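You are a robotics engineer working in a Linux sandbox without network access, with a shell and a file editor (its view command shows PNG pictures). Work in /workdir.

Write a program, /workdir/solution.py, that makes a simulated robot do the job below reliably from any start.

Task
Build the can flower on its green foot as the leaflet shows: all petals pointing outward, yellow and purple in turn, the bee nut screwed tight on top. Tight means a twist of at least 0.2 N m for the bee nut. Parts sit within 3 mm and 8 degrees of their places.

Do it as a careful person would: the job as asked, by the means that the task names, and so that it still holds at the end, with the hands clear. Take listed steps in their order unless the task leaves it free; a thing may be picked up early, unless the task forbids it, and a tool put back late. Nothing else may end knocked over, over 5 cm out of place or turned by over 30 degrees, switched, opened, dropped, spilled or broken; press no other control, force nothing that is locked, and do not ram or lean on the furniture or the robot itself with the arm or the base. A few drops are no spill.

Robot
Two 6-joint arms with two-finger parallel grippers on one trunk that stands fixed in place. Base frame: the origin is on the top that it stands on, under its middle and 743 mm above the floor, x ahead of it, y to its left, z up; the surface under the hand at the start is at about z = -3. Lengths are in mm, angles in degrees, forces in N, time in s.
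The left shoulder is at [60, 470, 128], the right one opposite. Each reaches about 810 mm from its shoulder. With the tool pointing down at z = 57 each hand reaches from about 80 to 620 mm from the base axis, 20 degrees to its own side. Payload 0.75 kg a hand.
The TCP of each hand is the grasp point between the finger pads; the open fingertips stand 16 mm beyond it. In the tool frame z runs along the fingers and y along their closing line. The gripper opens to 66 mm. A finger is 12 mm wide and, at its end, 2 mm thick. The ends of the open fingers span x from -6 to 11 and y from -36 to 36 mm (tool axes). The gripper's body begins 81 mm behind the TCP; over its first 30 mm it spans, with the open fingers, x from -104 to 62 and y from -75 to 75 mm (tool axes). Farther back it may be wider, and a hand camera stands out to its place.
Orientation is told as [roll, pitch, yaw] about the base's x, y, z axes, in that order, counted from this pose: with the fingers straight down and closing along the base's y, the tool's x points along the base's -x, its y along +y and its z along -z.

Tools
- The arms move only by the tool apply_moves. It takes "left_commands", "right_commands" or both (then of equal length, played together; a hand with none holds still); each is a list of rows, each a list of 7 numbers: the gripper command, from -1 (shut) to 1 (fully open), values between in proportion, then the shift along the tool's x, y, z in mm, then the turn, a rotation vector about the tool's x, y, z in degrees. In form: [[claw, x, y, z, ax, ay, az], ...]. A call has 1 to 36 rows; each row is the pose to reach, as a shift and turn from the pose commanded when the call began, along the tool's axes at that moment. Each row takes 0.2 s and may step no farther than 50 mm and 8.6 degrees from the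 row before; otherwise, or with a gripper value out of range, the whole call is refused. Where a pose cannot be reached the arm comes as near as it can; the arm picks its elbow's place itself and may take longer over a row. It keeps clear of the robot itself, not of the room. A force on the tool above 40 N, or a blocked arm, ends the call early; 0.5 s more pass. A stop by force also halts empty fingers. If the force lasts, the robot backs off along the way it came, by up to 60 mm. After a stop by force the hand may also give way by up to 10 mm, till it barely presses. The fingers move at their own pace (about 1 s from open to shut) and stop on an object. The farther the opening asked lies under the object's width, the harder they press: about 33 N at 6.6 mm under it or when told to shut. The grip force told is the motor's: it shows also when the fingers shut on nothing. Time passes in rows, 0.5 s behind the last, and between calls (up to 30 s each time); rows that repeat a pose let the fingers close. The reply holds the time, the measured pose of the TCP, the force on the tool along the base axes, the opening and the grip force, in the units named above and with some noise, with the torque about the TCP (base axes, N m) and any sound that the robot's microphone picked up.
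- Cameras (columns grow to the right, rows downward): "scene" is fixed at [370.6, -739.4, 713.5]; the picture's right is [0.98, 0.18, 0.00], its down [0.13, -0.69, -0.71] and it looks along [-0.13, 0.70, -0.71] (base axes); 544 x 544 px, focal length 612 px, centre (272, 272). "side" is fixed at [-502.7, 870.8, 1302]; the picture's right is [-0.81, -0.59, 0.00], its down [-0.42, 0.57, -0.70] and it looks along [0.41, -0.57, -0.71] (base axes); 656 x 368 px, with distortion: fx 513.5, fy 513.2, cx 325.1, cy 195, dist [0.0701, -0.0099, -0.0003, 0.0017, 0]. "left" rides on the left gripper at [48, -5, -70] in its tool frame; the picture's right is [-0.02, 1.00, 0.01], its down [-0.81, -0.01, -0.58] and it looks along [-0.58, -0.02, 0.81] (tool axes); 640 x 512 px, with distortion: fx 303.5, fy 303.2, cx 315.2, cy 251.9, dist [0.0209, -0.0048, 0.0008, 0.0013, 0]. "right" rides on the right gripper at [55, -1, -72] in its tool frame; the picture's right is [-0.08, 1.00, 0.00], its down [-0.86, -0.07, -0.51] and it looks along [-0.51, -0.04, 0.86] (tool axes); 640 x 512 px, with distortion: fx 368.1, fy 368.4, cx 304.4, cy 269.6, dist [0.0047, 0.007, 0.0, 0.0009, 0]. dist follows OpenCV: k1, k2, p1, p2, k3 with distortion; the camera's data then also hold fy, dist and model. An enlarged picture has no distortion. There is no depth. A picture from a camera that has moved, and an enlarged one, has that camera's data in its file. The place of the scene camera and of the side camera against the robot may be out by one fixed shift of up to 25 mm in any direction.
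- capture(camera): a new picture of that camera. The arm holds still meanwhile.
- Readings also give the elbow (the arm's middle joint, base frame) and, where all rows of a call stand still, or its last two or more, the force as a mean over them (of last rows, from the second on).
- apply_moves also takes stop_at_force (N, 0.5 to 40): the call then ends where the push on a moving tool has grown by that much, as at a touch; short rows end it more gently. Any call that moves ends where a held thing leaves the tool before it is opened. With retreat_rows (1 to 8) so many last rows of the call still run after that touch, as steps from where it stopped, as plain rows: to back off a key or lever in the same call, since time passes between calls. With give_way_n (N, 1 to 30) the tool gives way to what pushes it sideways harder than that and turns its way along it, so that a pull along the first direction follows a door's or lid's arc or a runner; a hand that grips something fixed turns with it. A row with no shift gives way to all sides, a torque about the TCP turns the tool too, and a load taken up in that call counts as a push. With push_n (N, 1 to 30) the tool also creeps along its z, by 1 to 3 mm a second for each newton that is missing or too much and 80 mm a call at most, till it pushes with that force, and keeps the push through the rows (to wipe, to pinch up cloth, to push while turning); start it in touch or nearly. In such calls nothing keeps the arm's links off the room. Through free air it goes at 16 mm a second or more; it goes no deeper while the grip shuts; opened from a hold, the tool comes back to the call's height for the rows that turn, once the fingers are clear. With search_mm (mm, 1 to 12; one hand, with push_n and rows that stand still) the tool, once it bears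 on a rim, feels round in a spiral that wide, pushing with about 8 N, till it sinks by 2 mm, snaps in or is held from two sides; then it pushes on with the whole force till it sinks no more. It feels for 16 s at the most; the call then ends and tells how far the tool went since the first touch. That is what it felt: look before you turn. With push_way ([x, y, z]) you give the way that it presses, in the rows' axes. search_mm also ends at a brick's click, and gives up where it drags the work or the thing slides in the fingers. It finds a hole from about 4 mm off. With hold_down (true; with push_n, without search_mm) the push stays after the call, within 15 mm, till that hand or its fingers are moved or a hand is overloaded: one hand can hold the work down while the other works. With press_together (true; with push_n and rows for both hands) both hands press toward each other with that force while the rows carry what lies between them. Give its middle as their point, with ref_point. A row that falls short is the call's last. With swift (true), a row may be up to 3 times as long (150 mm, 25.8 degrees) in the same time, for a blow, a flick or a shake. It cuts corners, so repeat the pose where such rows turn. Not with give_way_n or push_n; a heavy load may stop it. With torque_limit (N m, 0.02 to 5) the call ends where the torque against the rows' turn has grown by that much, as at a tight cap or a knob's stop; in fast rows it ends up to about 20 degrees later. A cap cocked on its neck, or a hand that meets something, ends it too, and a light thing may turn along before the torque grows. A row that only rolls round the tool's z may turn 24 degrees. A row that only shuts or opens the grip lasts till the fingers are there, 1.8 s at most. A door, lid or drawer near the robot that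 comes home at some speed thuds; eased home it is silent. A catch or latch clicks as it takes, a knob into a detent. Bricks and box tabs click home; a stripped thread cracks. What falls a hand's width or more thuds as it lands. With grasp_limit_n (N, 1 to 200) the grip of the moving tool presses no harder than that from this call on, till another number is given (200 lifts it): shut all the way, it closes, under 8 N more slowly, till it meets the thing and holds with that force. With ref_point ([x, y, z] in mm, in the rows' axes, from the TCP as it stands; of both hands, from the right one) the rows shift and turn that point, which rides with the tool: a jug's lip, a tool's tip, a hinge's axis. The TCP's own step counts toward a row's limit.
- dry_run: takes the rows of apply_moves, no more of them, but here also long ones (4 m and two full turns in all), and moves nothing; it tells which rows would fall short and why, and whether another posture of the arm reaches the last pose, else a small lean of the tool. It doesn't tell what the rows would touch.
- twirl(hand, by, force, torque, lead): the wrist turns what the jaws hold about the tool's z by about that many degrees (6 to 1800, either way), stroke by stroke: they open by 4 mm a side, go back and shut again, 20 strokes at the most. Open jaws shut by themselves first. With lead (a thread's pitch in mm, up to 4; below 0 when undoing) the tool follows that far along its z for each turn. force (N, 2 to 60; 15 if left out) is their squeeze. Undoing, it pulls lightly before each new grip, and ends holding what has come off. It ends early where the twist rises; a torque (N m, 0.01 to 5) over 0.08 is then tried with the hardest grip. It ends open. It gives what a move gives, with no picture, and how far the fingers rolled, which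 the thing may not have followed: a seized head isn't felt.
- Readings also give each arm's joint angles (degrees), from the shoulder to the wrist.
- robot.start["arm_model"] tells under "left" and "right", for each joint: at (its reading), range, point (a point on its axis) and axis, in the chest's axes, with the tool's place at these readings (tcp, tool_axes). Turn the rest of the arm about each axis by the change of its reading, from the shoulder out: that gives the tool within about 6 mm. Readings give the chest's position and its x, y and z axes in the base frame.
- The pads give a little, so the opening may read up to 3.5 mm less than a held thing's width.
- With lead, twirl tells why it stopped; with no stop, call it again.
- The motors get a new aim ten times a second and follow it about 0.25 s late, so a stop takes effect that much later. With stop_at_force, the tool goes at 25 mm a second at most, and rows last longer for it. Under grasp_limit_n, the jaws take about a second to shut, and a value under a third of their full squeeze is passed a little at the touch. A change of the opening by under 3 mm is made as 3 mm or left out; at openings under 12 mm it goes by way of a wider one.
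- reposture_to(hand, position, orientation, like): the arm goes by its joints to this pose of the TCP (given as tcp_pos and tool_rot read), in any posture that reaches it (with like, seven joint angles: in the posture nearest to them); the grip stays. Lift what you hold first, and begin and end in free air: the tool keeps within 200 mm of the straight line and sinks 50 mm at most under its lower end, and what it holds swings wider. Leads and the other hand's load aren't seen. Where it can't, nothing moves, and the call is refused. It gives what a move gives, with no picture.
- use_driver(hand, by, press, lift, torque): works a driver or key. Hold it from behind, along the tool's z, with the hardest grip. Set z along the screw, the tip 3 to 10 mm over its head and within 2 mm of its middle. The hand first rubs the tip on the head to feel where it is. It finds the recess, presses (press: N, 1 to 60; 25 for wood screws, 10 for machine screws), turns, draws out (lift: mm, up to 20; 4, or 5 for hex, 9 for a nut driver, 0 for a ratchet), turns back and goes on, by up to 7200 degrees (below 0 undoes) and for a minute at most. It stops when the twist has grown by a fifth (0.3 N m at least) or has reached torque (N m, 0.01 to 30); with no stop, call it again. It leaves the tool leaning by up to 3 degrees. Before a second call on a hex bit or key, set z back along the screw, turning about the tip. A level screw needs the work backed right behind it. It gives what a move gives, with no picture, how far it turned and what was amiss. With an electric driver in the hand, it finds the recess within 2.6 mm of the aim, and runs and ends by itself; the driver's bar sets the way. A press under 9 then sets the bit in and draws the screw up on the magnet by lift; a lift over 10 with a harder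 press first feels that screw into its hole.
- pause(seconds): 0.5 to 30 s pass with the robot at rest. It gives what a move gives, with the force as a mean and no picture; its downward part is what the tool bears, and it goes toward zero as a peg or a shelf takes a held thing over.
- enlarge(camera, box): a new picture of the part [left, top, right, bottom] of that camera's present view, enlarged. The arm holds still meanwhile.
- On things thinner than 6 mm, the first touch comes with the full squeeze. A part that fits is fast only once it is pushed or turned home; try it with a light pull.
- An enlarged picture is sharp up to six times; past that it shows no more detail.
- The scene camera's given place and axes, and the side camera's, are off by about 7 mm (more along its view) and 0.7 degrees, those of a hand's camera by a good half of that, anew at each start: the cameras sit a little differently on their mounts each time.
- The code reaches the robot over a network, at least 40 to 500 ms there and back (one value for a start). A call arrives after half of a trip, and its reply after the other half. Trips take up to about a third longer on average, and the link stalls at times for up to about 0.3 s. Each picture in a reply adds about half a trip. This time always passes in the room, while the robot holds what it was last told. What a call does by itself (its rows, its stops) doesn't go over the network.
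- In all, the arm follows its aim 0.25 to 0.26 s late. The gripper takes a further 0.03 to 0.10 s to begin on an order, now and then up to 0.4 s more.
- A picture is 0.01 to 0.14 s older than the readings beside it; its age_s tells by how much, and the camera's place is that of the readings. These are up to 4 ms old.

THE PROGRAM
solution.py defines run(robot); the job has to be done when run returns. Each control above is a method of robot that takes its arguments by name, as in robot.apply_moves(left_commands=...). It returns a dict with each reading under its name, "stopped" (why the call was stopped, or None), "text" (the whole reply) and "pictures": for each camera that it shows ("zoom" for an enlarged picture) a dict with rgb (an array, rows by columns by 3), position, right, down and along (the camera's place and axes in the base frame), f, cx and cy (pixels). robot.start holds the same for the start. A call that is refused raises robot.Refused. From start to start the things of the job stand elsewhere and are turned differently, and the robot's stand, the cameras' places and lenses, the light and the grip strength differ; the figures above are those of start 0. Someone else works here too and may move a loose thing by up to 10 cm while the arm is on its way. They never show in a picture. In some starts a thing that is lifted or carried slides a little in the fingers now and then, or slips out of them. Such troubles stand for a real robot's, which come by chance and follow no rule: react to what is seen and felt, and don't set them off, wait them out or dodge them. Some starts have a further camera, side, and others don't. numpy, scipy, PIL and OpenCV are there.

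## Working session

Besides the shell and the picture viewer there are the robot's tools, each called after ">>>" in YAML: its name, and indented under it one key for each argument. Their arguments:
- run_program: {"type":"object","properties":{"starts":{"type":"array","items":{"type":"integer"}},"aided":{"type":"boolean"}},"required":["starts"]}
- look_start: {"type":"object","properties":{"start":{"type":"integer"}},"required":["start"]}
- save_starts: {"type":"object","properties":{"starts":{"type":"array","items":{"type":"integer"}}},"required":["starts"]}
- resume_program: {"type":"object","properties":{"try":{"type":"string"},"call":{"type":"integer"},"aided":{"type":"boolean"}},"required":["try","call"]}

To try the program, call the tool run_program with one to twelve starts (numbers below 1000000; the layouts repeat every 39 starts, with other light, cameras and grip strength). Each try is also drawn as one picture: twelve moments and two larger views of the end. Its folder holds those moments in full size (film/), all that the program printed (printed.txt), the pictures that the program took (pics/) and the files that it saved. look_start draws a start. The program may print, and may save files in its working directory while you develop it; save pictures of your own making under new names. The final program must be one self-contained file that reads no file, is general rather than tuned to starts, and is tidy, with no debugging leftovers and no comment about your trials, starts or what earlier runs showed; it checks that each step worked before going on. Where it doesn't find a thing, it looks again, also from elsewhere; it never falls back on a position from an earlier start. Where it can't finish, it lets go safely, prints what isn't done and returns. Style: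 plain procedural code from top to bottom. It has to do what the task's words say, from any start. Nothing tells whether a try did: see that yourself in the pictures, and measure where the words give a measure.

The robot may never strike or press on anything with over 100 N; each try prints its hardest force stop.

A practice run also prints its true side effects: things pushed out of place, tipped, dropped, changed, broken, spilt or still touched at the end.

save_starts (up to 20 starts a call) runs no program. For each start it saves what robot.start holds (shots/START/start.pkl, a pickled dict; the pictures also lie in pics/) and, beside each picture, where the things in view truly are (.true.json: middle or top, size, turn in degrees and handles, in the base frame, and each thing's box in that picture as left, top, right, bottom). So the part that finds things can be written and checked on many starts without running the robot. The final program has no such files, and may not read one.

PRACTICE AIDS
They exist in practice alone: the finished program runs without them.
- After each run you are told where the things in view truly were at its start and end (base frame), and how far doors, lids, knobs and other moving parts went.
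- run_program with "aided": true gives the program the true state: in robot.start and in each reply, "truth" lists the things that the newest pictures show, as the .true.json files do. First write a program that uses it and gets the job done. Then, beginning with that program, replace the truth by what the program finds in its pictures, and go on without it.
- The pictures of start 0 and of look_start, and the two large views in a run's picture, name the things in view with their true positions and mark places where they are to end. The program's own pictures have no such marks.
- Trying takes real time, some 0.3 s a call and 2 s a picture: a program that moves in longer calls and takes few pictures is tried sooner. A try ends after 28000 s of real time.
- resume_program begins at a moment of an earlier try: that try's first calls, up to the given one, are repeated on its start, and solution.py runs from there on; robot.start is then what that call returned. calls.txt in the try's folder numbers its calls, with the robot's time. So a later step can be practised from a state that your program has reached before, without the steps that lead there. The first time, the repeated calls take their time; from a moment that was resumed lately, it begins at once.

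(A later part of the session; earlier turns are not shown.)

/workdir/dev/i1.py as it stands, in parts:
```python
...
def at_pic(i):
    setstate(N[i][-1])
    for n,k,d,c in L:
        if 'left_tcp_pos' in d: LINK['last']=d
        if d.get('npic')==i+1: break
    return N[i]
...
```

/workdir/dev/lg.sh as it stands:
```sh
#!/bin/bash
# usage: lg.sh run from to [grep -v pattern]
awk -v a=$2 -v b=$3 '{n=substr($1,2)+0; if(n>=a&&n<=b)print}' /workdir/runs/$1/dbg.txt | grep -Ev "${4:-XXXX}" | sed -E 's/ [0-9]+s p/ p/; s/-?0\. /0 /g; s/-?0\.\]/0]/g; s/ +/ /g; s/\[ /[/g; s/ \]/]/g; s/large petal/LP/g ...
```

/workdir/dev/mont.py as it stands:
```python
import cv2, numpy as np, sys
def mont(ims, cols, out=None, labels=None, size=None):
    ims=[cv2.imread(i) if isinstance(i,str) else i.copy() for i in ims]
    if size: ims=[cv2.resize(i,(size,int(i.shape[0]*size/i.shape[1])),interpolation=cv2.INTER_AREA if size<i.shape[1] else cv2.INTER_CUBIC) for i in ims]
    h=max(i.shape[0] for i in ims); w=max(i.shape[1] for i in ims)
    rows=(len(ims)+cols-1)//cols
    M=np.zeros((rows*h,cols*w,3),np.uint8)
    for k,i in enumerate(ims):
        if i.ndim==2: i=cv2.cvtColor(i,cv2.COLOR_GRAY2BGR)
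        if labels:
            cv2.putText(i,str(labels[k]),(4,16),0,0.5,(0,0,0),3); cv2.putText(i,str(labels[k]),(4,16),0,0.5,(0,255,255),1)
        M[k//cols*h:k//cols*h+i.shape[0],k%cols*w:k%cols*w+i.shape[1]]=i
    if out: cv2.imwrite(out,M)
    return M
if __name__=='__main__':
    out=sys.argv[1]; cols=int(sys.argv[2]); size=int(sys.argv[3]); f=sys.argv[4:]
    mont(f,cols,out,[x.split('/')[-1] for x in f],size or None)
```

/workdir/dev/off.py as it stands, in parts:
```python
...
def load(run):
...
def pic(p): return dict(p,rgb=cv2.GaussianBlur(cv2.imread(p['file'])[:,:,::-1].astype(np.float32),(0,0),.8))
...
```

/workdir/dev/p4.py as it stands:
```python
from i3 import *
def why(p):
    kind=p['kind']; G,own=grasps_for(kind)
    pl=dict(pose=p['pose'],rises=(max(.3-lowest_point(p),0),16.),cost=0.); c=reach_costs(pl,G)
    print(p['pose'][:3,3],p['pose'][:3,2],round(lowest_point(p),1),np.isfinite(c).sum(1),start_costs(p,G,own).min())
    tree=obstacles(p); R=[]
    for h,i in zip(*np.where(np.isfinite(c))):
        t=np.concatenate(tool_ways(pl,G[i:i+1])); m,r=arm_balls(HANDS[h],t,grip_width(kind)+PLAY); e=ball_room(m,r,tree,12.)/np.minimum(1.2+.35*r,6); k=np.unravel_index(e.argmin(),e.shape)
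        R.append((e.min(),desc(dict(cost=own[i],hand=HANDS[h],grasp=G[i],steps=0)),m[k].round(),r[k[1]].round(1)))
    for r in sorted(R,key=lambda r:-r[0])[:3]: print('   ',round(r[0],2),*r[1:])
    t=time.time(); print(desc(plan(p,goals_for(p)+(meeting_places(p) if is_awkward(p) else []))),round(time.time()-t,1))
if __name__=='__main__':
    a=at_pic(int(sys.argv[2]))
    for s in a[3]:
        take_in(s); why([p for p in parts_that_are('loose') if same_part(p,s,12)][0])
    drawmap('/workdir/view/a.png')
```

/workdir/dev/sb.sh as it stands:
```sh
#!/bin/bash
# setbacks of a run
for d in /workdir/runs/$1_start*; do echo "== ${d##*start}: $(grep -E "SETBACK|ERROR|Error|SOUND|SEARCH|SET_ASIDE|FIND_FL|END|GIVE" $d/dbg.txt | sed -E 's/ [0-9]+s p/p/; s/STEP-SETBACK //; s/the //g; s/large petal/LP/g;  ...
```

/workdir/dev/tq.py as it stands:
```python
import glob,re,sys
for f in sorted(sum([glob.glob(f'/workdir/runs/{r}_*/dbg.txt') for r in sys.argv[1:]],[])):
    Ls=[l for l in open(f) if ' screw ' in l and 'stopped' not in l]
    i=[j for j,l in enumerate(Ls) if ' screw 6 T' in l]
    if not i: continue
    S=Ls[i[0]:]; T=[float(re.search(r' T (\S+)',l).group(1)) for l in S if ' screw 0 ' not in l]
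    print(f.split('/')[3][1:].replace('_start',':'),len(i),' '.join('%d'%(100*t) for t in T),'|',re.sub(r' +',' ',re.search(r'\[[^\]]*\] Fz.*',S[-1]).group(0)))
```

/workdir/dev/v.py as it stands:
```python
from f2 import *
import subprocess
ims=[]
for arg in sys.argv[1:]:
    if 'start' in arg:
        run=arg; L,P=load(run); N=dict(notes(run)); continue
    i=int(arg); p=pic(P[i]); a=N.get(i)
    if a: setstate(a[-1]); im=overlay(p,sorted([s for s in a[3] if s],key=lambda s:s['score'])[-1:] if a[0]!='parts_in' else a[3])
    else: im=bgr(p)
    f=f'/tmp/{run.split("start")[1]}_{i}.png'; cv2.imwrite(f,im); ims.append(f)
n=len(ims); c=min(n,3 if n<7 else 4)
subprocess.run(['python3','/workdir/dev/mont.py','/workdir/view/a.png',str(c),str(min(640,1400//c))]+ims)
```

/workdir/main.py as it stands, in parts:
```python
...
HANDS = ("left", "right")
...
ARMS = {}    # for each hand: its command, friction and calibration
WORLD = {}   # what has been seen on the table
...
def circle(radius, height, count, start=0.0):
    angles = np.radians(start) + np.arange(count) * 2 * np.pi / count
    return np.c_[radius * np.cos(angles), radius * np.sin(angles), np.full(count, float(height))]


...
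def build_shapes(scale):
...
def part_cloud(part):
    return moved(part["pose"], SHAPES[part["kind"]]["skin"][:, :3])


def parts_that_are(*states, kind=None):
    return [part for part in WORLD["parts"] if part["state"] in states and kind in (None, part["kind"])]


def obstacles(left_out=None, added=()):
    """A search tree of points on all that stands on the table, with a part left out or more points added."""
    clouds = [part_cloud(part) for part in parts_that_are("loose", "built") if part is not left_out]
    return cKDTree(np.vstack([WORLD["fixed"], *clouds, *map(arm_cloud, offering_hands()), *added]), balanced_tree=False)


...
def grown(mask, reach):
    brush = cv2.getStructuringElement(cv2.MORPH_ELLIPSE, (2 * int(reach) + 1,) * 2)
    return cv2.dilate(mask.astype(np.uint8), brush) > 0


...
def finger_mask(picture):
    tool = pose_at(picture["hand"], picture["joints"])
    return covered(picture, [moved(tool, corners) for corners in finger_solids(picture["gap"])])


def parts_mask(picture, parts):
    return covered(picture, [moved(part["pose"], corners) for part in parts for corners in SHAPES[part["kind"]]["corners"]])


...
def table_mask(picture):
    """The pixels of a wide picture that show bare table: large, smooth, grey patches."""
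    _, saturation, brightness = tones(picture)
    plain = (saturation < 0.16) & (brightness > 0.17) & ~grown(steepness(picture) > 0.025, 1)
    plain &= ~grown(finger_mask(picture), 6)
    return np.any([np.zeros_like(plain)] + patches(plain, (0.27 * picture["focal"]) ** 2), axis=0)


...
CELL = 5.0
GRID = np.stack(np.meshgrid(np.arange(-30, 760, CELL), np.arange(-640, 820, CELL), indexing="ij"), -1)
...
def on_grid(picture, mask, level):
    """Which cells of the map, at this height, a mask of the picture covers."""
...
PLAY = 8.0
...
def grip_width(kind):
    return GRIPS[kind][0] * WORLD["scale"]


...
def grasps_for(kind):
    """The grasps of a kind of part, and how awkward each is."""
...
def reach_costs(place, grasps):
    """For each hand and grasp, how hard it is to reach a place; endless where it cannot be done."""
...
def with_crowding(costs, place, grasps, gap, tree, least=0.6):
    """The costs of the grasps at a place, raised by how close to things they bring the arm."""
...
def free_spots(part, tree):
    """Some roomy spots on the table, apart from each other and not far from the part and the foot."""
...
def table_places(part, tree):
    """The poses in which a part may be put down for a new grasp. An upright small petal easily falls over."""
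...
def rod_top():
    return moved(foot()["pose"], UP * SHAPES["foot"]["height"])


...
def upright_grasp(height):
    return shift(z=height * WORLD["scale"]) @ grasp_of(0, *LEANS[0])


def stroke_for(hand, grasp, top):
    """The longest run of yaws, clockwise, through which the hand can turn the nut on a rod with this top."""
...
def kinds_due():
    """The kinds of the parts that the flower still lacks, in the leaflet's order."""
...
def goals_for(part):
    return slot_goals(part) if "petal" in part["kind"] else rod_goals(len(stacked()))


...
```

```bash
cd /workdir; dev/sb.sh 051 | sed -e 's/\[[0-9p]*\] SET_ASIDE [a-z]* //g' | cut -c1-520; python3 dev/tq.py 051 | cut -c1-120
```

```text
== 48: [252p171] leaves has slid in fingers [295p180] bead did not go in [360p195] LP did not go in [438p212] LP did not go in [500p229] LP did not go in [996p346] stopped in row 5 (right hand): force on tool passed its limi [1027p348] stopped in row 2 (right hand): force on tool passed its lim [1096p355] flower has been moved [1112p362] END [] 0 [0.46] 
== 49: [342p189] LP is not held well [344p189] LP has slipped [354p197] SEARCH ('LP', 'purple') [493p232] LP is not where it was [508p245] SEARCH ('LP', 'purple') [508p245] no way to get a LP [508p245] no way to get a LP [508p245] no way to get a LP [508p245] no way to get a LP [508p245] LP is not where it was [523p259] SEARCH ('LP', 'purple') [523p259] no way to get a LP [523p259] no way to get a LP [523p259] no way to get a LP [523p259] no way to get a LP [523p259] LP is not where it was [550p284] SEARCH ('LP', '
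== 50: [220p179] bead did not go in [334p200] bead did not go in [360p206] SOUND heard: thud [360p206] stopped in row 16 (right hand): held thing left tool; comman [362p206] large disc has slipped [375p214] SEARCH ('large disc', 'wood') [750p309] SP has slid in fingers [809p325] SP has slid in fingers [1054p372] END [] 0 [0.4] 
== 51: [273p170] stopped in row 5 (left hand): held thing left tool; commande [275p170] large disc has slipped [286p179] SEARCH ('large disc', 'wood') [331p186] LP is not held well [333p186] LP has slipped [346p197] SEARCH ('LP', 'purple') [566p254] spacer did not go in [637p275] SP has slid in fingers [668p284] SP has slid in fingers [952p349] END [] 0 [0.46] 
== 52: [533p344] arm does not settle [720p396] spacer did not go in [918p450] SP did not go in [1002p474] no way to get a bee [1002p474] no way to get a bee [1012p475] bee is not held well [1014p475] bee has slipped [1023p482] SEARCH ('bee', 'brass') [1023p482] no way to get a bee [1023p482] no way to get a bee [1031p483] bee is not held well [1033p483] bee has slipped [1042p490] SEARCH ('bee', 'brass') [1042p490] no way to get a bee [1042p490] no way to get a bee [1050p491] bee is not held well [1052p491] bee has 
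== 53: [301p185] large disc did not go in [560p255] small disc did not go in [632p271] SP did not go in [675p281] SP did not go in [954p347] END [] 0 [0.42] 
== 54: [484p219] LP did not go in [715p280] stopped in row 4 (left hand): held thing left tool; commande [725p284] SP is not seen in its place [743p297] SEARCH ('SP', 'teal') [864p323] SP did not go in [982p354] no way to get a bee [982p354] no way to get a bee [1109p373] flower has been moved [1125p380] END [] 0 [0.46] 
== 55: [204p165] bead did not go in [692p288] SP is not held well [694p288] SP has slipped [702p294] SEARCH ('SP', 'teal') [847p333] dome did not go in [978p356] END [] 0 [0.41] 
== 56: [259p171] leaves did not go in [390p199] LP did not go in [489p222] LP has slid in fingers [609p259] stopped in row 5 (left hand): held thing left tool; commande [610p259] SETBACK g way is out of reach [610p259] small disc has slipped [627p271] SEARCH ('small disc', 'wood') [650p276] small disc did not go in [958p349] flower has been moved [974p356] END [] 0 [0.4] 
== 57: [279p199] leaves did not go in [407p227] LP did not go in [590p282] small disc is not where it was [596p286] SEARCH ('small disc', 'wood') [960p366] nut is not seen [982p370] flower has been moved [998p377] END [] 0 [0.42] 
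== 58: [286p182] large disc is not where it was [297p191] SEARCH ('large disc', 'wood') [365p206] LP did not go in [747p307] SP did not go in [935p352] END [] 0 [0.5] 
== 59: [439p230] LP has slid in fingers [724p303] SP did not go in [894p351] bee is not where it was [920p374] SEARCH ('bee', 'brass') [1051p398] END [] 0 [0.42] 
51:48 2 13 19 28 18 30 21 19 36 46 | [-0.5 -1.2 0.1] Fz 20.4 gap 16.5 rise 0.8
51:50 1 34 40 | [-0.5 1.1 -0.1] Fz 16.1 gap 17.7 rise 1.3
51:51 1 0 15 46 | [-1.8 -0.2 0.2] Fz 24.5 gap 16.5 rise 1.1
51:52 1 35 43 | [-0.1 -0.1 -0. ] Fz 17.6 gap 16.2 rise 1.0
51:53 1 4 26 42 | [ 0.5 1.5 -0.1] Fz 26.6 gap 16.2 rise 0.8
51:54 1 46 | [ 0.4 0. -1.6] Fz 16.1 gap 16.8 rise 1.1
51:55 1 19 32 39 41 | [0.9 2.3 0.1] Fz 23.7 gap 16.8 rise 1.8
51:56 1 40 | [ 0.2 -0.2 -0.3] Fz 16.7 gap 16.5 rise 1.6
51:57 1 42 | [ 0.1 0.1 -0.1] Fz 15.4 gap 18.1 rise 1.1
51:58 1 27 30 8 27 39 50 | [ 0.9 0.5 -0.2] Fz 24.6 gap 16.3 rise 0.9
51:59 1 28 34 42 | [-0.3 -0.1 -0.5] Fz 23.4 gap 17.0 rise 0.8
```

```bash
cd /workdir && dev/lg.sh 051_start49 325 356 'settle|past|tip' | cut -c1-150; dev/lg.sh 051_start49 484 525 'settle|past|tip|no way' | cut -c1-200; echo; dev/lg.sh 051_start51 318 334 'settle|past|tip' | cut -c1-150; echo; dev/lg.sh 051_start55 680 704 'settle|past|tip' | cut -c1-150; echo; dev/lg.sh 051_start52 1000 1130 'settle|past|tip|slipped|no way' | cut -c1-150
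```

```text
[326 p188] look_at large disc T [0.95/0.92] [-0.3 -0.1 -0.5] [-0.2 0 -0.2]
[326 p188] MOVE LP purple loose [550 -359. 10] tilt 23 9.9 r az 105 lean -25 steps 1 3
[329 p189] look_at LP T [0.81/1.00] [0.5 -0.9 0.2] [0.4 0 -0.1]
[337 p189] dip 4.3 [1.6 0.2 2.8]
[338 p189] dip 4.0 [1.1 0.1 2.2]
[339 p189] dip 2.3 [0.6 0.1 0]
[340 p189] dip -0.9 [2.3 0.3 1.1]
[342 p189] STEP-SETBACK the LP is not held well
[344 p189] NOTE_SLIP right the LP has slipped out of the fingers calls 2
[344 p189] STEP-SETBACK the LP has slipped out of the fingers
[348 p191] parts_in [585. -362. 8.] 54 [(LP, purple, 0.85)] 0.2
[350 p193] parts_in [399. -361. 8.] 31 [(LP, purple, 0.79)] 0.1
[354 p197] SEARCH (LP, purple) None calls 10
[354 p197] MOVE LP purple loose [124. -88. 9.] tilt 23 0.0 l az -180 lean -0 steps 1 0
[487 p230] dip push 12.1 [-0.7 -1. 0.2]
[488 p230] push [0.1 -0.5 0.6] [4.1, 7.9, 3.0]
[489 p231] in_hand T [0.90/0.66] gap 10.8 [0 0 0.1] [0.2 0.1 0.1]
[493 p232] look_at LP T [0.90/1.00] [-0.1 -0.3 0.8] [0.1 -0.2 -0.1]
[493 p232] STEP-SETBACK the LP is not where it was
[498 p235] parts_in [586. -365. 8.] 51 [(LP, purple, 0.80)] 0.3
[508 p245] LOOK_FOR [(np.float64(0.8175675675675675), array([566.57, -351.43, 6.52]))]
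[508 p245] SEARCH (LP, purple) None calls 15
[508 p245] STEP-SETBACK the LP is not where it was
[511 p247] parts_in [587. -366. 8.] 49 [(LP, purple, 0.82)] 0.3
[523 p259] SEARCH (LP, purple) None calls 15
[523 p259] STEP-SETBACK the LP is not where it was

[319 p186] look_at LP T [0.94/1.00] [-0.2 -0.1 -0.7] [0.2 0.1 -0.1]
[324 p186] dip 4.2 [0.4 -0.7 1.7]
[325 p186] dip 2.3 [1.4 -2.5 -3.5]
[326 p186] dip -5.4 [2.8 -6. 2.4]
[327 p186] dip 4.3 [2.8 -6.1 -3.4]
[328 p186] dip -5.3 [2.7 -7.2 -3.3]
[329 p186] dip -3.8 [3.2 -8.1 -0.4]
[331 p186] STEP-SETBACK the LP is not held well
[333 p186] NOTE_SLIP left the LP has slipped out of the fingers calls 2
[333 p186] STEP-SETBACK the LP has slipped out of the fingers

[683 p287] look_at SP T [0.78/1.00] [1.1 0 0.3] [-0.1 -0.2 -0.3]
[683 p287] MOVE SP teal loose [94. 196. 1.] tilt 0 0.0 l az 0 lean -0 steps 1 2
[685 p288] look_at SP T [0.82/1.00] [0.2 0.3 -1.3] [0.4 -0.3 0.2]
[690 p288] dip 3.8 [0.2 -0.9 0.5]
[692 p288] STEP-SETBACK the SP is not held well
[694 p288] NOTE_SLIP left the SP has slipped out of the fingers calls 2
[694 p288] STEP-SETBACK the SP has slipped out of the fingers
[698 p290] parts_in [82. 183. 0] 37 [(SP, teal, 0.79)] 0.2
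[702 p294] LOOK_FOR [(np.float64(0.8333333333333334), array([93.33, 184.24, -0.39]))]
[702 p294] SEARCH (SP, teal) None calls 8
[702 p294] MOVE SP teal loose [93. 184. 0] tilt 91 14.0 l az 90 lean -90 steps 2 
[704 p295] look_at SP T [0.75/1.00] [-0.4 -0.2 -3.] [1. 0.4 -1.2]

[1002 p474] look_at dome T [0.82/0.87] [0.4 0.1 -0.5] [0 0 0]
[1002 p474] MOVE bee brass loose [337. 350 -6.] tilt 0 0.0 l az -168 lean -0 steps 0 
[1005 p475] look_at bee T [0.74/1.00] [-0.3 -0.3 0.3] [0 0 0]
[1010 p475] dip 4.0 [-0.5 0.5 -0.3]
[1012 p475] STEP-SETBACK the bee is not held well
[1018 p477] parts_in [340 358. 2.] 25 [(bee, brass, 0.71)] 0.0
[1023 p482] LOOK_FOR [(np.float64(0.7368421052631579), array([334.95, 353.07, -4.86]))]
[1023 p482] SEARCH (bee, brass) None calls 9
[1023 p482] MOVE bee brass loose [335. 353. -5.] tilt 0 0.0 l az 89 lean -0 steps 0 
[1025 p483] look_at bee T [0.84/1.00] [0.3 -0.9 -0.8] [0 0 0]
[1029 p483] dip 4.9 [0 -0.4 0.1]
[1031 p483] STEP-SETBACK the bee is not held well
[1037 p485] parts_in [331. 353. 2.] 26 [(bee, brass, 0.77)] 0.0
[1042 p490] LOOK_FOR [(np.float64(0.78125), array([330.67, 349.82, -4.59]))]
[1042 p490] SEARCH (bee, brass) None calls 9
[1042 p490] MOVE bee brass loose [331. 350 -4.] tilt 0 0.0 l az 113 lean -35 steps 0 
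[1044 p491] look_at bee T [0.75/1.00] [1.4 -2.3 -0.4] [0 0 0]
[1048 p491] dip 3.9 [0.4 -1. 0.6]
[1050 p491] STEP-SETBACK the bee is not held well
[1056 p493] parts_in [310 380 2.] 25 [(bee, brass, 0.64)] 0.2
[1063 p500] LOOK_FOR [(np.float64(0.6808510638297872), array([307.17, 378.09, -7.01]))]
[1063 p500] SEARCH (bee, brass) None calls 11
[1063 p500] MOVE bee brass loose [309. 376. -5.] tilt 13 0.0 l az -108 lean -13 steps 0 
[1065 p501] look_at bee T [0.70/1.00, 0.58/1.00, 0.85/1.00, 0.64/1.00] [0.3 1.1 -0.4] [-11.8 4.5 0]
[1073 p501] dip 3.8 [-0.4 0.3 0.3]
[1075 p501] STEP-SETBACK the bee is not held well
[1081 p503] parts_in [326. 382. 2.] 27 [(bee, brass, 0.68)] 0.0
[1084 p506] LOOK_FOR [(np.float64(0.6494845360824743), array([327.1 , 379.32, -5.29]))]
[1084 p506] SEARCH (bee, brass) None calls 7
[1084 p506] MOVE bee brass loose [327. 379. -5.] tilt 0 0.0 l az -14 lean 0 steps 0 
[1086 p507] look_at bee T [0.71/1.00, 0.78/1.00, 0.76/1.00, 0.67/1.00] [-0.1 -0.2 -0.7] [0 0 0]
[1092 p507] dip 4.1 [0.2 0.3 0.9]
[1094 p507] STEP-SETBACK the bee is not held well
[1100 p509] parts_in [326. 380 2.] 26 [(bee, brass, 0.66)] 0.0
[1103 p512] LOOK_FOR [(np.float64(0.71875), array([325.82, 375.66, -5.88]))]
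[1103 p512] SEARCH (bee, brass) None calls 7
[1103 p512] MOVE bee brass loose [326. 376. -5.] tilt 0 0.0 l az 59 lean -0 steps 0 
[1105 p513] look_at bee T [0.71/1.00, 0.78/1.00, 0.76/1.00, 0.61/1.00] [0.4 -0.7 0] [0 0 0]
[1109 p513] dip 4.4 [1. 0 0.2]
[1112 p514] in_hand T [0.81/0.64, 0.81/0.64] gap 20.8 [0.1 0 -0.7] [-0.8 -0.8 0]
[1114 p515] in_hand T [0.81/0.65, 0.82/0.64] gap 20.8 [0.4 -0.2 -1.4] [0.4 -0.5 0]
[1116 p515] dip push 5.6 [1.3 -0.8 0.5]
[1117 p515] dip push 3.0 [1.4 -1.2 2.4]
[1118 p515] dip push 3.9 [1.4 -1.2 3.9]
[1120 p515] SET_ASIDE left None calls 8
[1120 p515] MOVE bee brass loose [331. 339. -6.] tilt 0 0.0 l az -45 lean 0 steps 0 
[1122 p516] look_at bee T [0.74/1.00] [-0.8 2. -0.4] [0.4 0.3 0]
[1126 p516] dip 4.5 [0.3 -0.2 0.2]
[1128 p516] STEP-SETBACK the bee is not held well
```

```bash
cd /workdir/dev && export OMP_NUM_THREADS=1 && cat i3.py | head -20; cat > q3.py <<'EOF'
from p4 import *
at_pic(int(sys.argv[2])); p=parts_that_are('loose',kind='bee')[0]; print(kinds_due(),rod_top(),[(h,len(stroke_for(h,upright_grasp(4.5),rod_top()))) for h in HANDS]); p['setbacks']=0
why(p); G,own=grasps_for('bee'); tree=obstacles(p)
for g in goals_for(p)[:1]:
    c=reach_costs(g,G); print(g['hands'],g['rises'],np.isfinite(c).sum(1),np.isfinite(with_crowding(c,g,G,grip_width('bee')+PLAY,tree)).sum(1))
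print(np.array(free_spots(p,tree)))
for pl in table_places(p,tree)[::12]:
    c=reach_costs(pl,G); w=with_crowding(c,pl,G,grip_width('bee')+PLAY,tree); print(pl['pose'][:3,3].round(),np.isfinite(c).sum(1),np.isfinite(w).sum(1),np.isfinite(w[:,own==0]).sum(1))
EOF
python3 q3.py 051_start52 475; ./lg.sh 051_start54 975 1030 'settle|past|tip' | cut -c1-140; python3 p4.py 051_start49 235;  cp ../view/a.png ../view/b.png; python3 v.py 051_start49 189 190 191 235
```

```text
from i1 import *
def last_state(run):
    f=sorted(glob.glob(f'/workdir/runs/{run}/state_*.pkl'),key=lambda f:int(f.split('_')[-1][:-4]))[-1]
    W,A=pickle.load(open(f,'rb')); WORLD.update(W); ARMS.update(A); build_shapes(W['scale'])
def drawmap(f):
    im=np.full((800,1300,3),255,np.uint8)
    def px(P): return np.c_[700-P[:,1],720-P[:,0]].astype(int)
    F=WORLD['fixed']; F=F[np.argsort(F[:,2])]
    for u,z in zip(px(F),F[:,2]): cv2.circle(im,tuple(u),2,(int(max(0,200-3*z)),)*2+(int(min(255,max(z,200-3*z))),),-1)
    for p in parts_that_are('loose','built'):
        for u in px(part_cloud(p)): cv2.circle(im,tuple(u),1,(200,100,0),-1)
    cv2.imwrite(f,im)
if __name__=='__main__':
    last_state(run); kind=kinds_due()[0]; G,own=grasps_for(kind); drawmap('/tmp/map%s.png'%run.split('start')[1])
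    for p in parts_that_are('loose',kind=kind):
        pl=dict(pose=p['pose'],rises=(max(.3-lowest_point(p),0),16.),cost=0.); c=reach_costs(pl,G)
        print(p['pose'][:3,3],p['pose'][:3,2],lowest_point(p),np.isfinite(c).sum(1),start_costs(p,G,own).min())
        tree=obstacles(p); R=[]
        for h,i in zip(*np.where(np.isfinite(c))):
            t=tool_ways(pl,G[i:i+1])[0]; m,r=arm_balls(HANDS[h],t,grip_width(kind)+PLAY); e=ball_room(m,r,tree,12.)[0]/np.minimum(1.2+.35*r,6)
['bee'] [327.8  -18.13 140.42] [('left', 0), ('right', 33)]
[336.61 350.32  -6.29] [ 0. -0.  1.] -0.1 [304   0] 0.0
    2.0 0.2 l az 0 lean 16 steps 0 [309. 391.  68.] 14.3
    2.0 0.0 l az 15 lean -0 steps 0 [318. 383.  74.] 14.3
    2.0 0.1 l az 15 lean 8 steps 0 [308. 383.  72.] 14.3
NONE 0.3
['right'] [ 0.    7.96 15.92] [ 0 23] [ 0 23]
[[330. 120.]
 [330. 340.]
 [430. 160.]
 [230. 100.]
 [230. 280.]
 [430. 320.]
 [470.   0.]]
[330. 120.  -6.] [303  67] [72  0] [4 0]
[330. 340.  -6.] [304   0] [238   0] [22  0]
[430. 160.  -6.] [273  11] [149   0] [20  0]
[230. 100.  -6.] [310 140] [104  26] [6 0]
[230. 280.  -6.] [291   0] [228   0] [23  0]
[430. 320.  -6.] [317   0] [241   0] [22  0]
[470.   0.  -6.] [90 91] [3 2] [0 0]
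[977 p353] dip push 13.8 [0 -0.4 0.1]
[978 p353] push [0 -0.6 1.5] [11.4, 15.5, 2.7]
[982 p354] look_at dome T [0.81/0.89] [-0.4 -0.3 -0.1] [0 0 0]
[982 p354] STEP-SETBACK there is no way to get a bee to its place
[982 p354] STEP-SETBACK there is no way to get a bee to its place
[982 p354] MOVE bee brass loose [546. 321. -3.] tilt 0 0.0 l az -61 lean 0 steps 0 
[985 p355] look_at bee T [0.70/1.00, 0.71/1.00, 0.70/1.00, 0.63/1.00] [-0.3 0.1 0.3] [0.3 0.1 0]
[993 p355] dip 3.0 [0 0 -1.2]
[994 p355] dip -1.6 [0.7 -0.4 1.1]
[995 p355] dip 1.8 [0 -0.2 -0.4]
[998 p356] in_hand T [0.82/0.64, 0.78/0.64] gap 23.3 [0.4 0.1 -1.6] [-0.8 -0.7 0]
[998 p356] MOVE bee brass held [546. 321. -2.] tilt 0 23.4 l az -61 lean 1 steps 3 
[1000 p357] in_hand T [0.88/0.65] gap 23.3 [0.2 0 -0.6] [-0.3 -0.3 0]
[1003 p357] dip push 3.7 [0.2 -1.4 -0.6]
[1004 p357] dip push 1.9 [0.1 -1.3 1.5]
[1005 p357] dip push 3.0 [0.6 -2.2 2.9]
[1007 p357] MOVE bee brass loose [251. 158. -3.] tilt 1 7.0 l az 0 lean -0 steps 2 
[1009 p358] look_at bee T [0.79/1.00] [-0.6 -0.9 3.4] [1. 0.1 0]
[1013 p358] dip 4.9 [0.5 0 0.6]
[1016 p359] in_hand T [0.78/0.57, 0.82/0.57] gap 23.0 [-1.1 -0.1 2.6] [0.1 -0.9 0]
[1016 p359] MOVE bee brass held [250 157. 1.] tilt 0 7.0 l az -0 lean 1 steps 2 
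[1018 p360] in_hand T [0.84/0.57, 0.84/0.57] gap 23.0 [0.1 0 -0.2] [0.1 0.2 0]
[1020 p360] dip push 5.3 [0.7 -1.8 2.2]
[1021 p360] dip push 4.7 [0.8 -1. 1.6]
[1022 p360] dip push 3.1 [0.8 -1.1 3.1]
[1024 p360] MOVE bee brass loose [211. -1. -3.] tilt 0 0.0 r az 0 lean -0 steps 1 
[1027 p361] look_at bee T [0.61/1.00, 0.74/1.00, 0.75/1.00, 0.58/1.00] [-0.4 -1.4 0.2] [-0.3 -0.1 0]
[ 566.43 -351.4     7.28] [ 0.91  0.42 -0.01] 0.1 [ 0 20] inf
    -3.11 3.1 r az 90 lean -65 steps 0 [ 673. -465.  160.] 44.0
    -3.12 2.8 r az 90 lean -74 steps 0 [ 624. -344.  150.] 21.0
    -3.15 2.6 r az 90 lean -82 steps 0 [ 630. -352.  151.] 21.0
NONE 1.7
```

View /workdir/view/a.png

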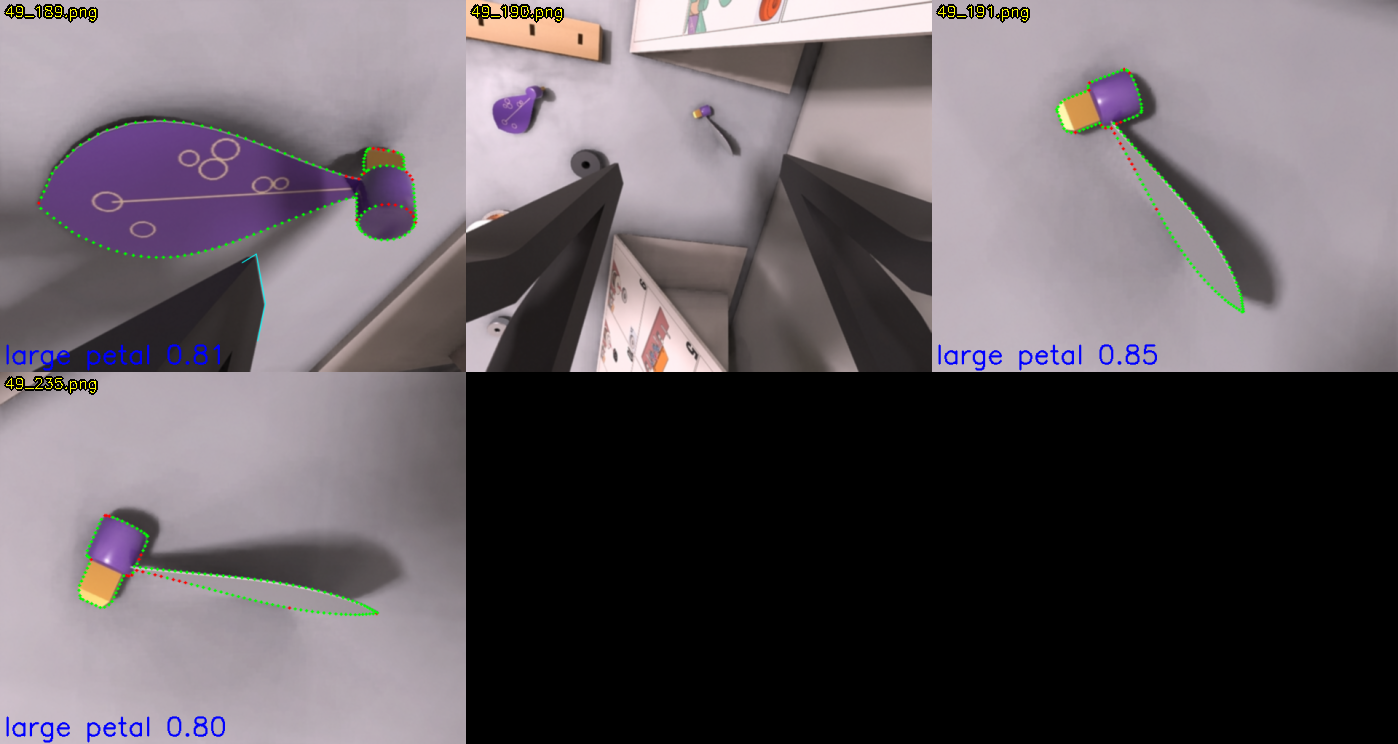

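View /workdir/view/b.png

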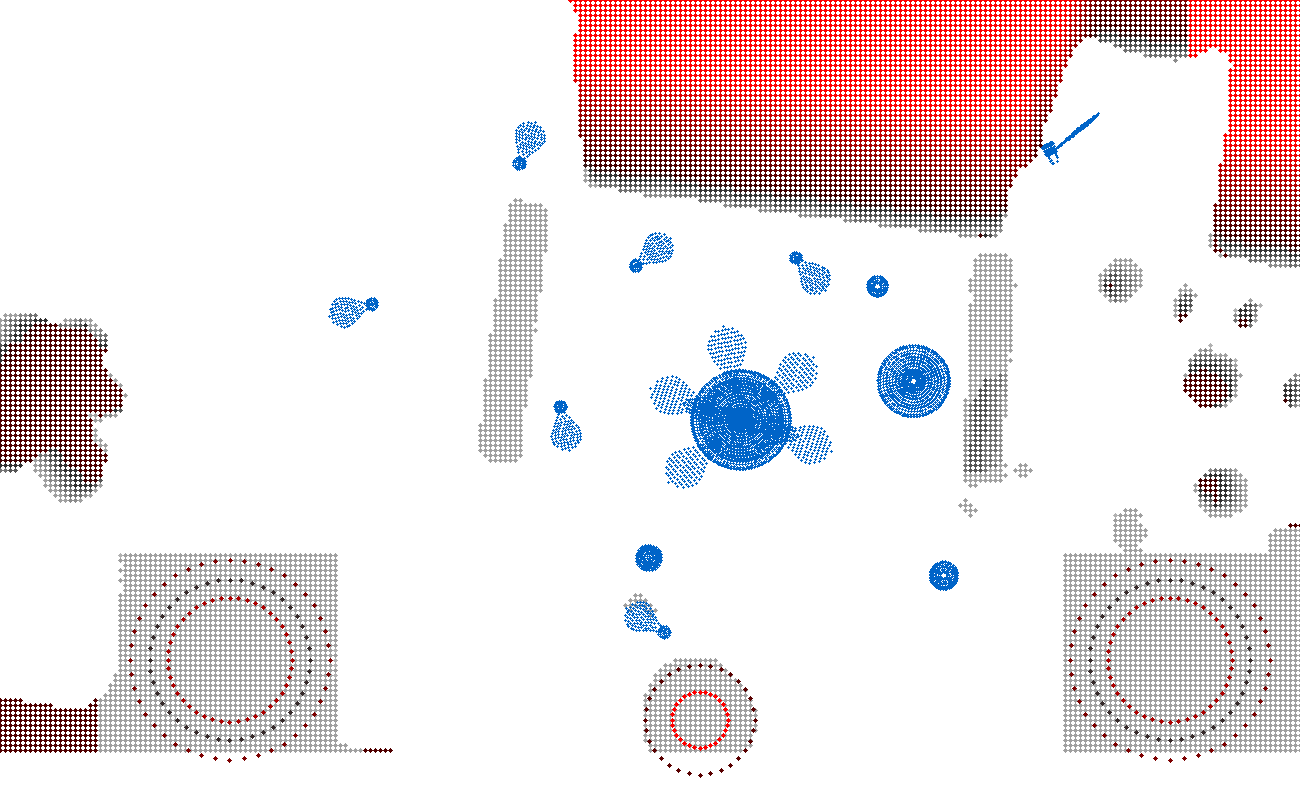

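```bash
cd /workdir && cat src/55_map.py && grep -h "MOVE large petal purple loose \[ *55" runs/038_start10/dbg.txt runs/049_start88/dbg.txt
```

```text
# ---------------------------------------------------------------- a map of what else stands on the table

CELL = 5.0
GRID = np.stack(np.meshgrid(np.arange(-30, 760, CELL), np.arange(-640, 820, CELL), indexing="ij"), -1)
LEVELS = (0, 7, 13, 20, 28, 38, 50, 65)
RACK_HEIGHT, CLUTTER_HEIGHT, BOARD_HEIGHT, BOARD_SLOPE = 13, 80.0, 285.0, 1.9


def rack_mask(picture):
    """The pixels of the low wooden racks."""
    mask = np.zeros(picture["rgb"].shape[:2], np.uint8)
    for patch in patches(colour_mask(picture, "wood"), 400):
        outline = outline_of(patch)
        width, length = sorted(cv2.minAreaRect(np.float32(on_level(picture, outline, RACK_HEIGHT)[:, :2]))[1])
        if width < 45 and length > 2.2 * width + 10:
            cv2.fillConvexPoly(mask, outline.astype(np.int32), 1)
    return grown(mask, 6)


def on_grid(picture, mask, level):
    """Which cells of the map, at this height, a mask of the picture covers."""
    points = np.dstack([GRID, np.full(GRID.shape[:2], WORLD["table"] + level)])
    spots = pixels(picture, moved(inv(camera_of(picture)), points))
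    cells = inside(picture, spots)
    cells[cells] = values_at(mask, spots[cells])
    return cells


def map_table(pictures):
    """Maps how high things may stand: no higher than where a wide picture looks through to the table."""
    heights = np.full(GRID.shape[:2], CLUTTER_HEIGHT)
    views, hidden = np.zeros((2, *heights.shape))
    for picture in pictures:
        bare, racks = grown(table_mask(picture), 2), rack_mask(picture)
        parts, fingers = grown(parts_mask(picture, WORLD["parts"]), 9), grown(finger_mask(picture), 8)
        views += on_grid(picture, ~parts & ~fingers, 0)
        hidden += on_grid(picture, ~parts & ~fingers & ~bare, 0)
        for level in LEVELS:
            clear = on_grid(picture, (bare | parts | racks & (level >= RACK_HEIGHT)) & ~fingers, level)
            heights[clear & (heights > level)] = level
    solid = grown(~grown(hidden <= 0.7 * views, 1), 1)
    heights[solid] = np.maximum(heights[solid], RACK_HEIGHT)
    off_plate = np.min([norm(GRID, axis=2) - 50] + [np.abs(GRID - ARMS[hand]["shoulder"][:2]).max(2) - 105
                                                    for hand in HANDS], axis=0)
    heights[(off_plate < 0) | (off_plate < 28) & (heights > RACK_HEIGHT)] = RACK_HEIGHT
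    boards = grown(~grown(~grown(hidden > 0.45 * views, 2), 9), 7) & (GRID[..., 0] > 430)
    for board in patches(boards, 1):
        if GRID[board][:, 0].max() > 660:
            front = cv2.erode(np.where(board, GRID[..., 0], 1e3).min(0, keepdims=True), np.ones((1, 11)))
            heights[board] = np.minimum(BOARD_SLOPE * (GRID[..., 0] - front) + 20, BOARD_HEIGHT)[board]
    WORLD.update(heights=heights, fixed=np.vstack([robot_cloud(), height_cloud(heights)]))


def height_cloud(heights):
    """Points on the tops and the walls of what is mapped."""
    rims = cv2.erode(heights, np.ones((3, 3)))
    clouds = [np.c_[GRID[heights > 0], heights[heights > 0]]]
    for level in np.arange(5, BOARD_HEIGHT, 7):
        walls = (rims < level) & (level < heights)
        clouds.append(np.c_[GRID[walls], np.full(walls.sum(), level)])
    return np.vstack(clouds) + UP * WORLD["table"]


[312 340s p172] MOVE large petal purple loose [ 551. -359.   10.] tilt 23 9.4 r az 105 lean -25 steps 1 2
[323 353s p184] MOVE large petal purple loose [ 550. -359.    9.] tilt 23 9.6 r az 105 lean -25 steps 1 5
```

```bash
cd /workdir/dev && export OMP_NUM_THREADS=1 && cat > q4.py <<'EOF'
from off import *
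def survey_pics(run):
    L,P=load(run); f=sorted(glob.glob(f'/workdir/runs/{run}/state_*.pkl'),key=lambda f:int(f.split('_')[-1][:-4]))[0]
    W,A=pickle.load(open(f,'rb')); WORLD.update(W); ARMS.update(A); build_shapes(W['scale']); n=int(f.split('_')[-1][:-4])
    k=sum('npic' in e[2] for e in L[:n+1])
    return [pic(p) for p in P[:k] if list(p['box'])==[0,0,640,512]]
def votes(V):
    views,hidden=np.zeros((2,*GRID.shape[:2]))
    for p in V:
        bare=grown(table_mask(p),2); parts,fingers=grown(parts_mask(p,WORLD['parts']),9),grown(finger_mask(p),8)
        views+=on_grid(p,~parts&~fingers,0); hidden+=on_grid(p,~parts&~fingers&~bare,0)
    return views,hidden
def show(im,H,run):
    im=cv2.resize(im,None,fx=3,fy=3,interpolation=cv2.INTER_NEAREST)
    for h,c in H:
        m=cv2.resize(np.uint8(h),None,fx=3,fy=3,interpolation=cv2.INTER_NEAREST); cv2.drawContours(im,cv2.findContours(m,cv2.RETR_LIST,cv2.CHAIN_APPROX_NONE)[0],-1,c,1)
    for p in WORLD['parts']:
        for u in ((part_cloud(p)[::3,:2]-GRID[0,0])/CELL*3+1).astype(int): cv2.circle(im,(u[1],u[0]),0,(255,255,0),-1)
    im=np.ascontiguousarray(im[::-1,::-1][:220,130:]); cv2.putText(im,run,(5,210),0,.6,(0,0,0),2); return im
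if __name__=='__main__':
    O=[]
    for run in sys.argv[1:]:
        v,h=votes(survey_pics(run)); pickle.dump((v,h),open(f'/tmp/votes_{run}.pkl','wb')); b=(v-h).astype(int)
        pal=np.array([[0,0,0],[160,60,0],[0,150,0],[0,200,220],[190,190,190],[255,255,255]],np.uint8); im=pal[np.minimum(b,5)]; im[v==0]=(90,0,90)
        O.append(show(im,[(WORLD['heights']>15,(0,0,255))],run))
    cv2.imwrite('/workdir/view/a.png',np.vstack([np.hstack(O[i:i+2]) for i in range(0,len(O),2)]))
EOF
python3 q4.py 051_start49 050_start48 050_start42 051_start52 051_start59 050_start44 050_start45 041_start38 051_start57 051_start53
```

```text
(no output)
```

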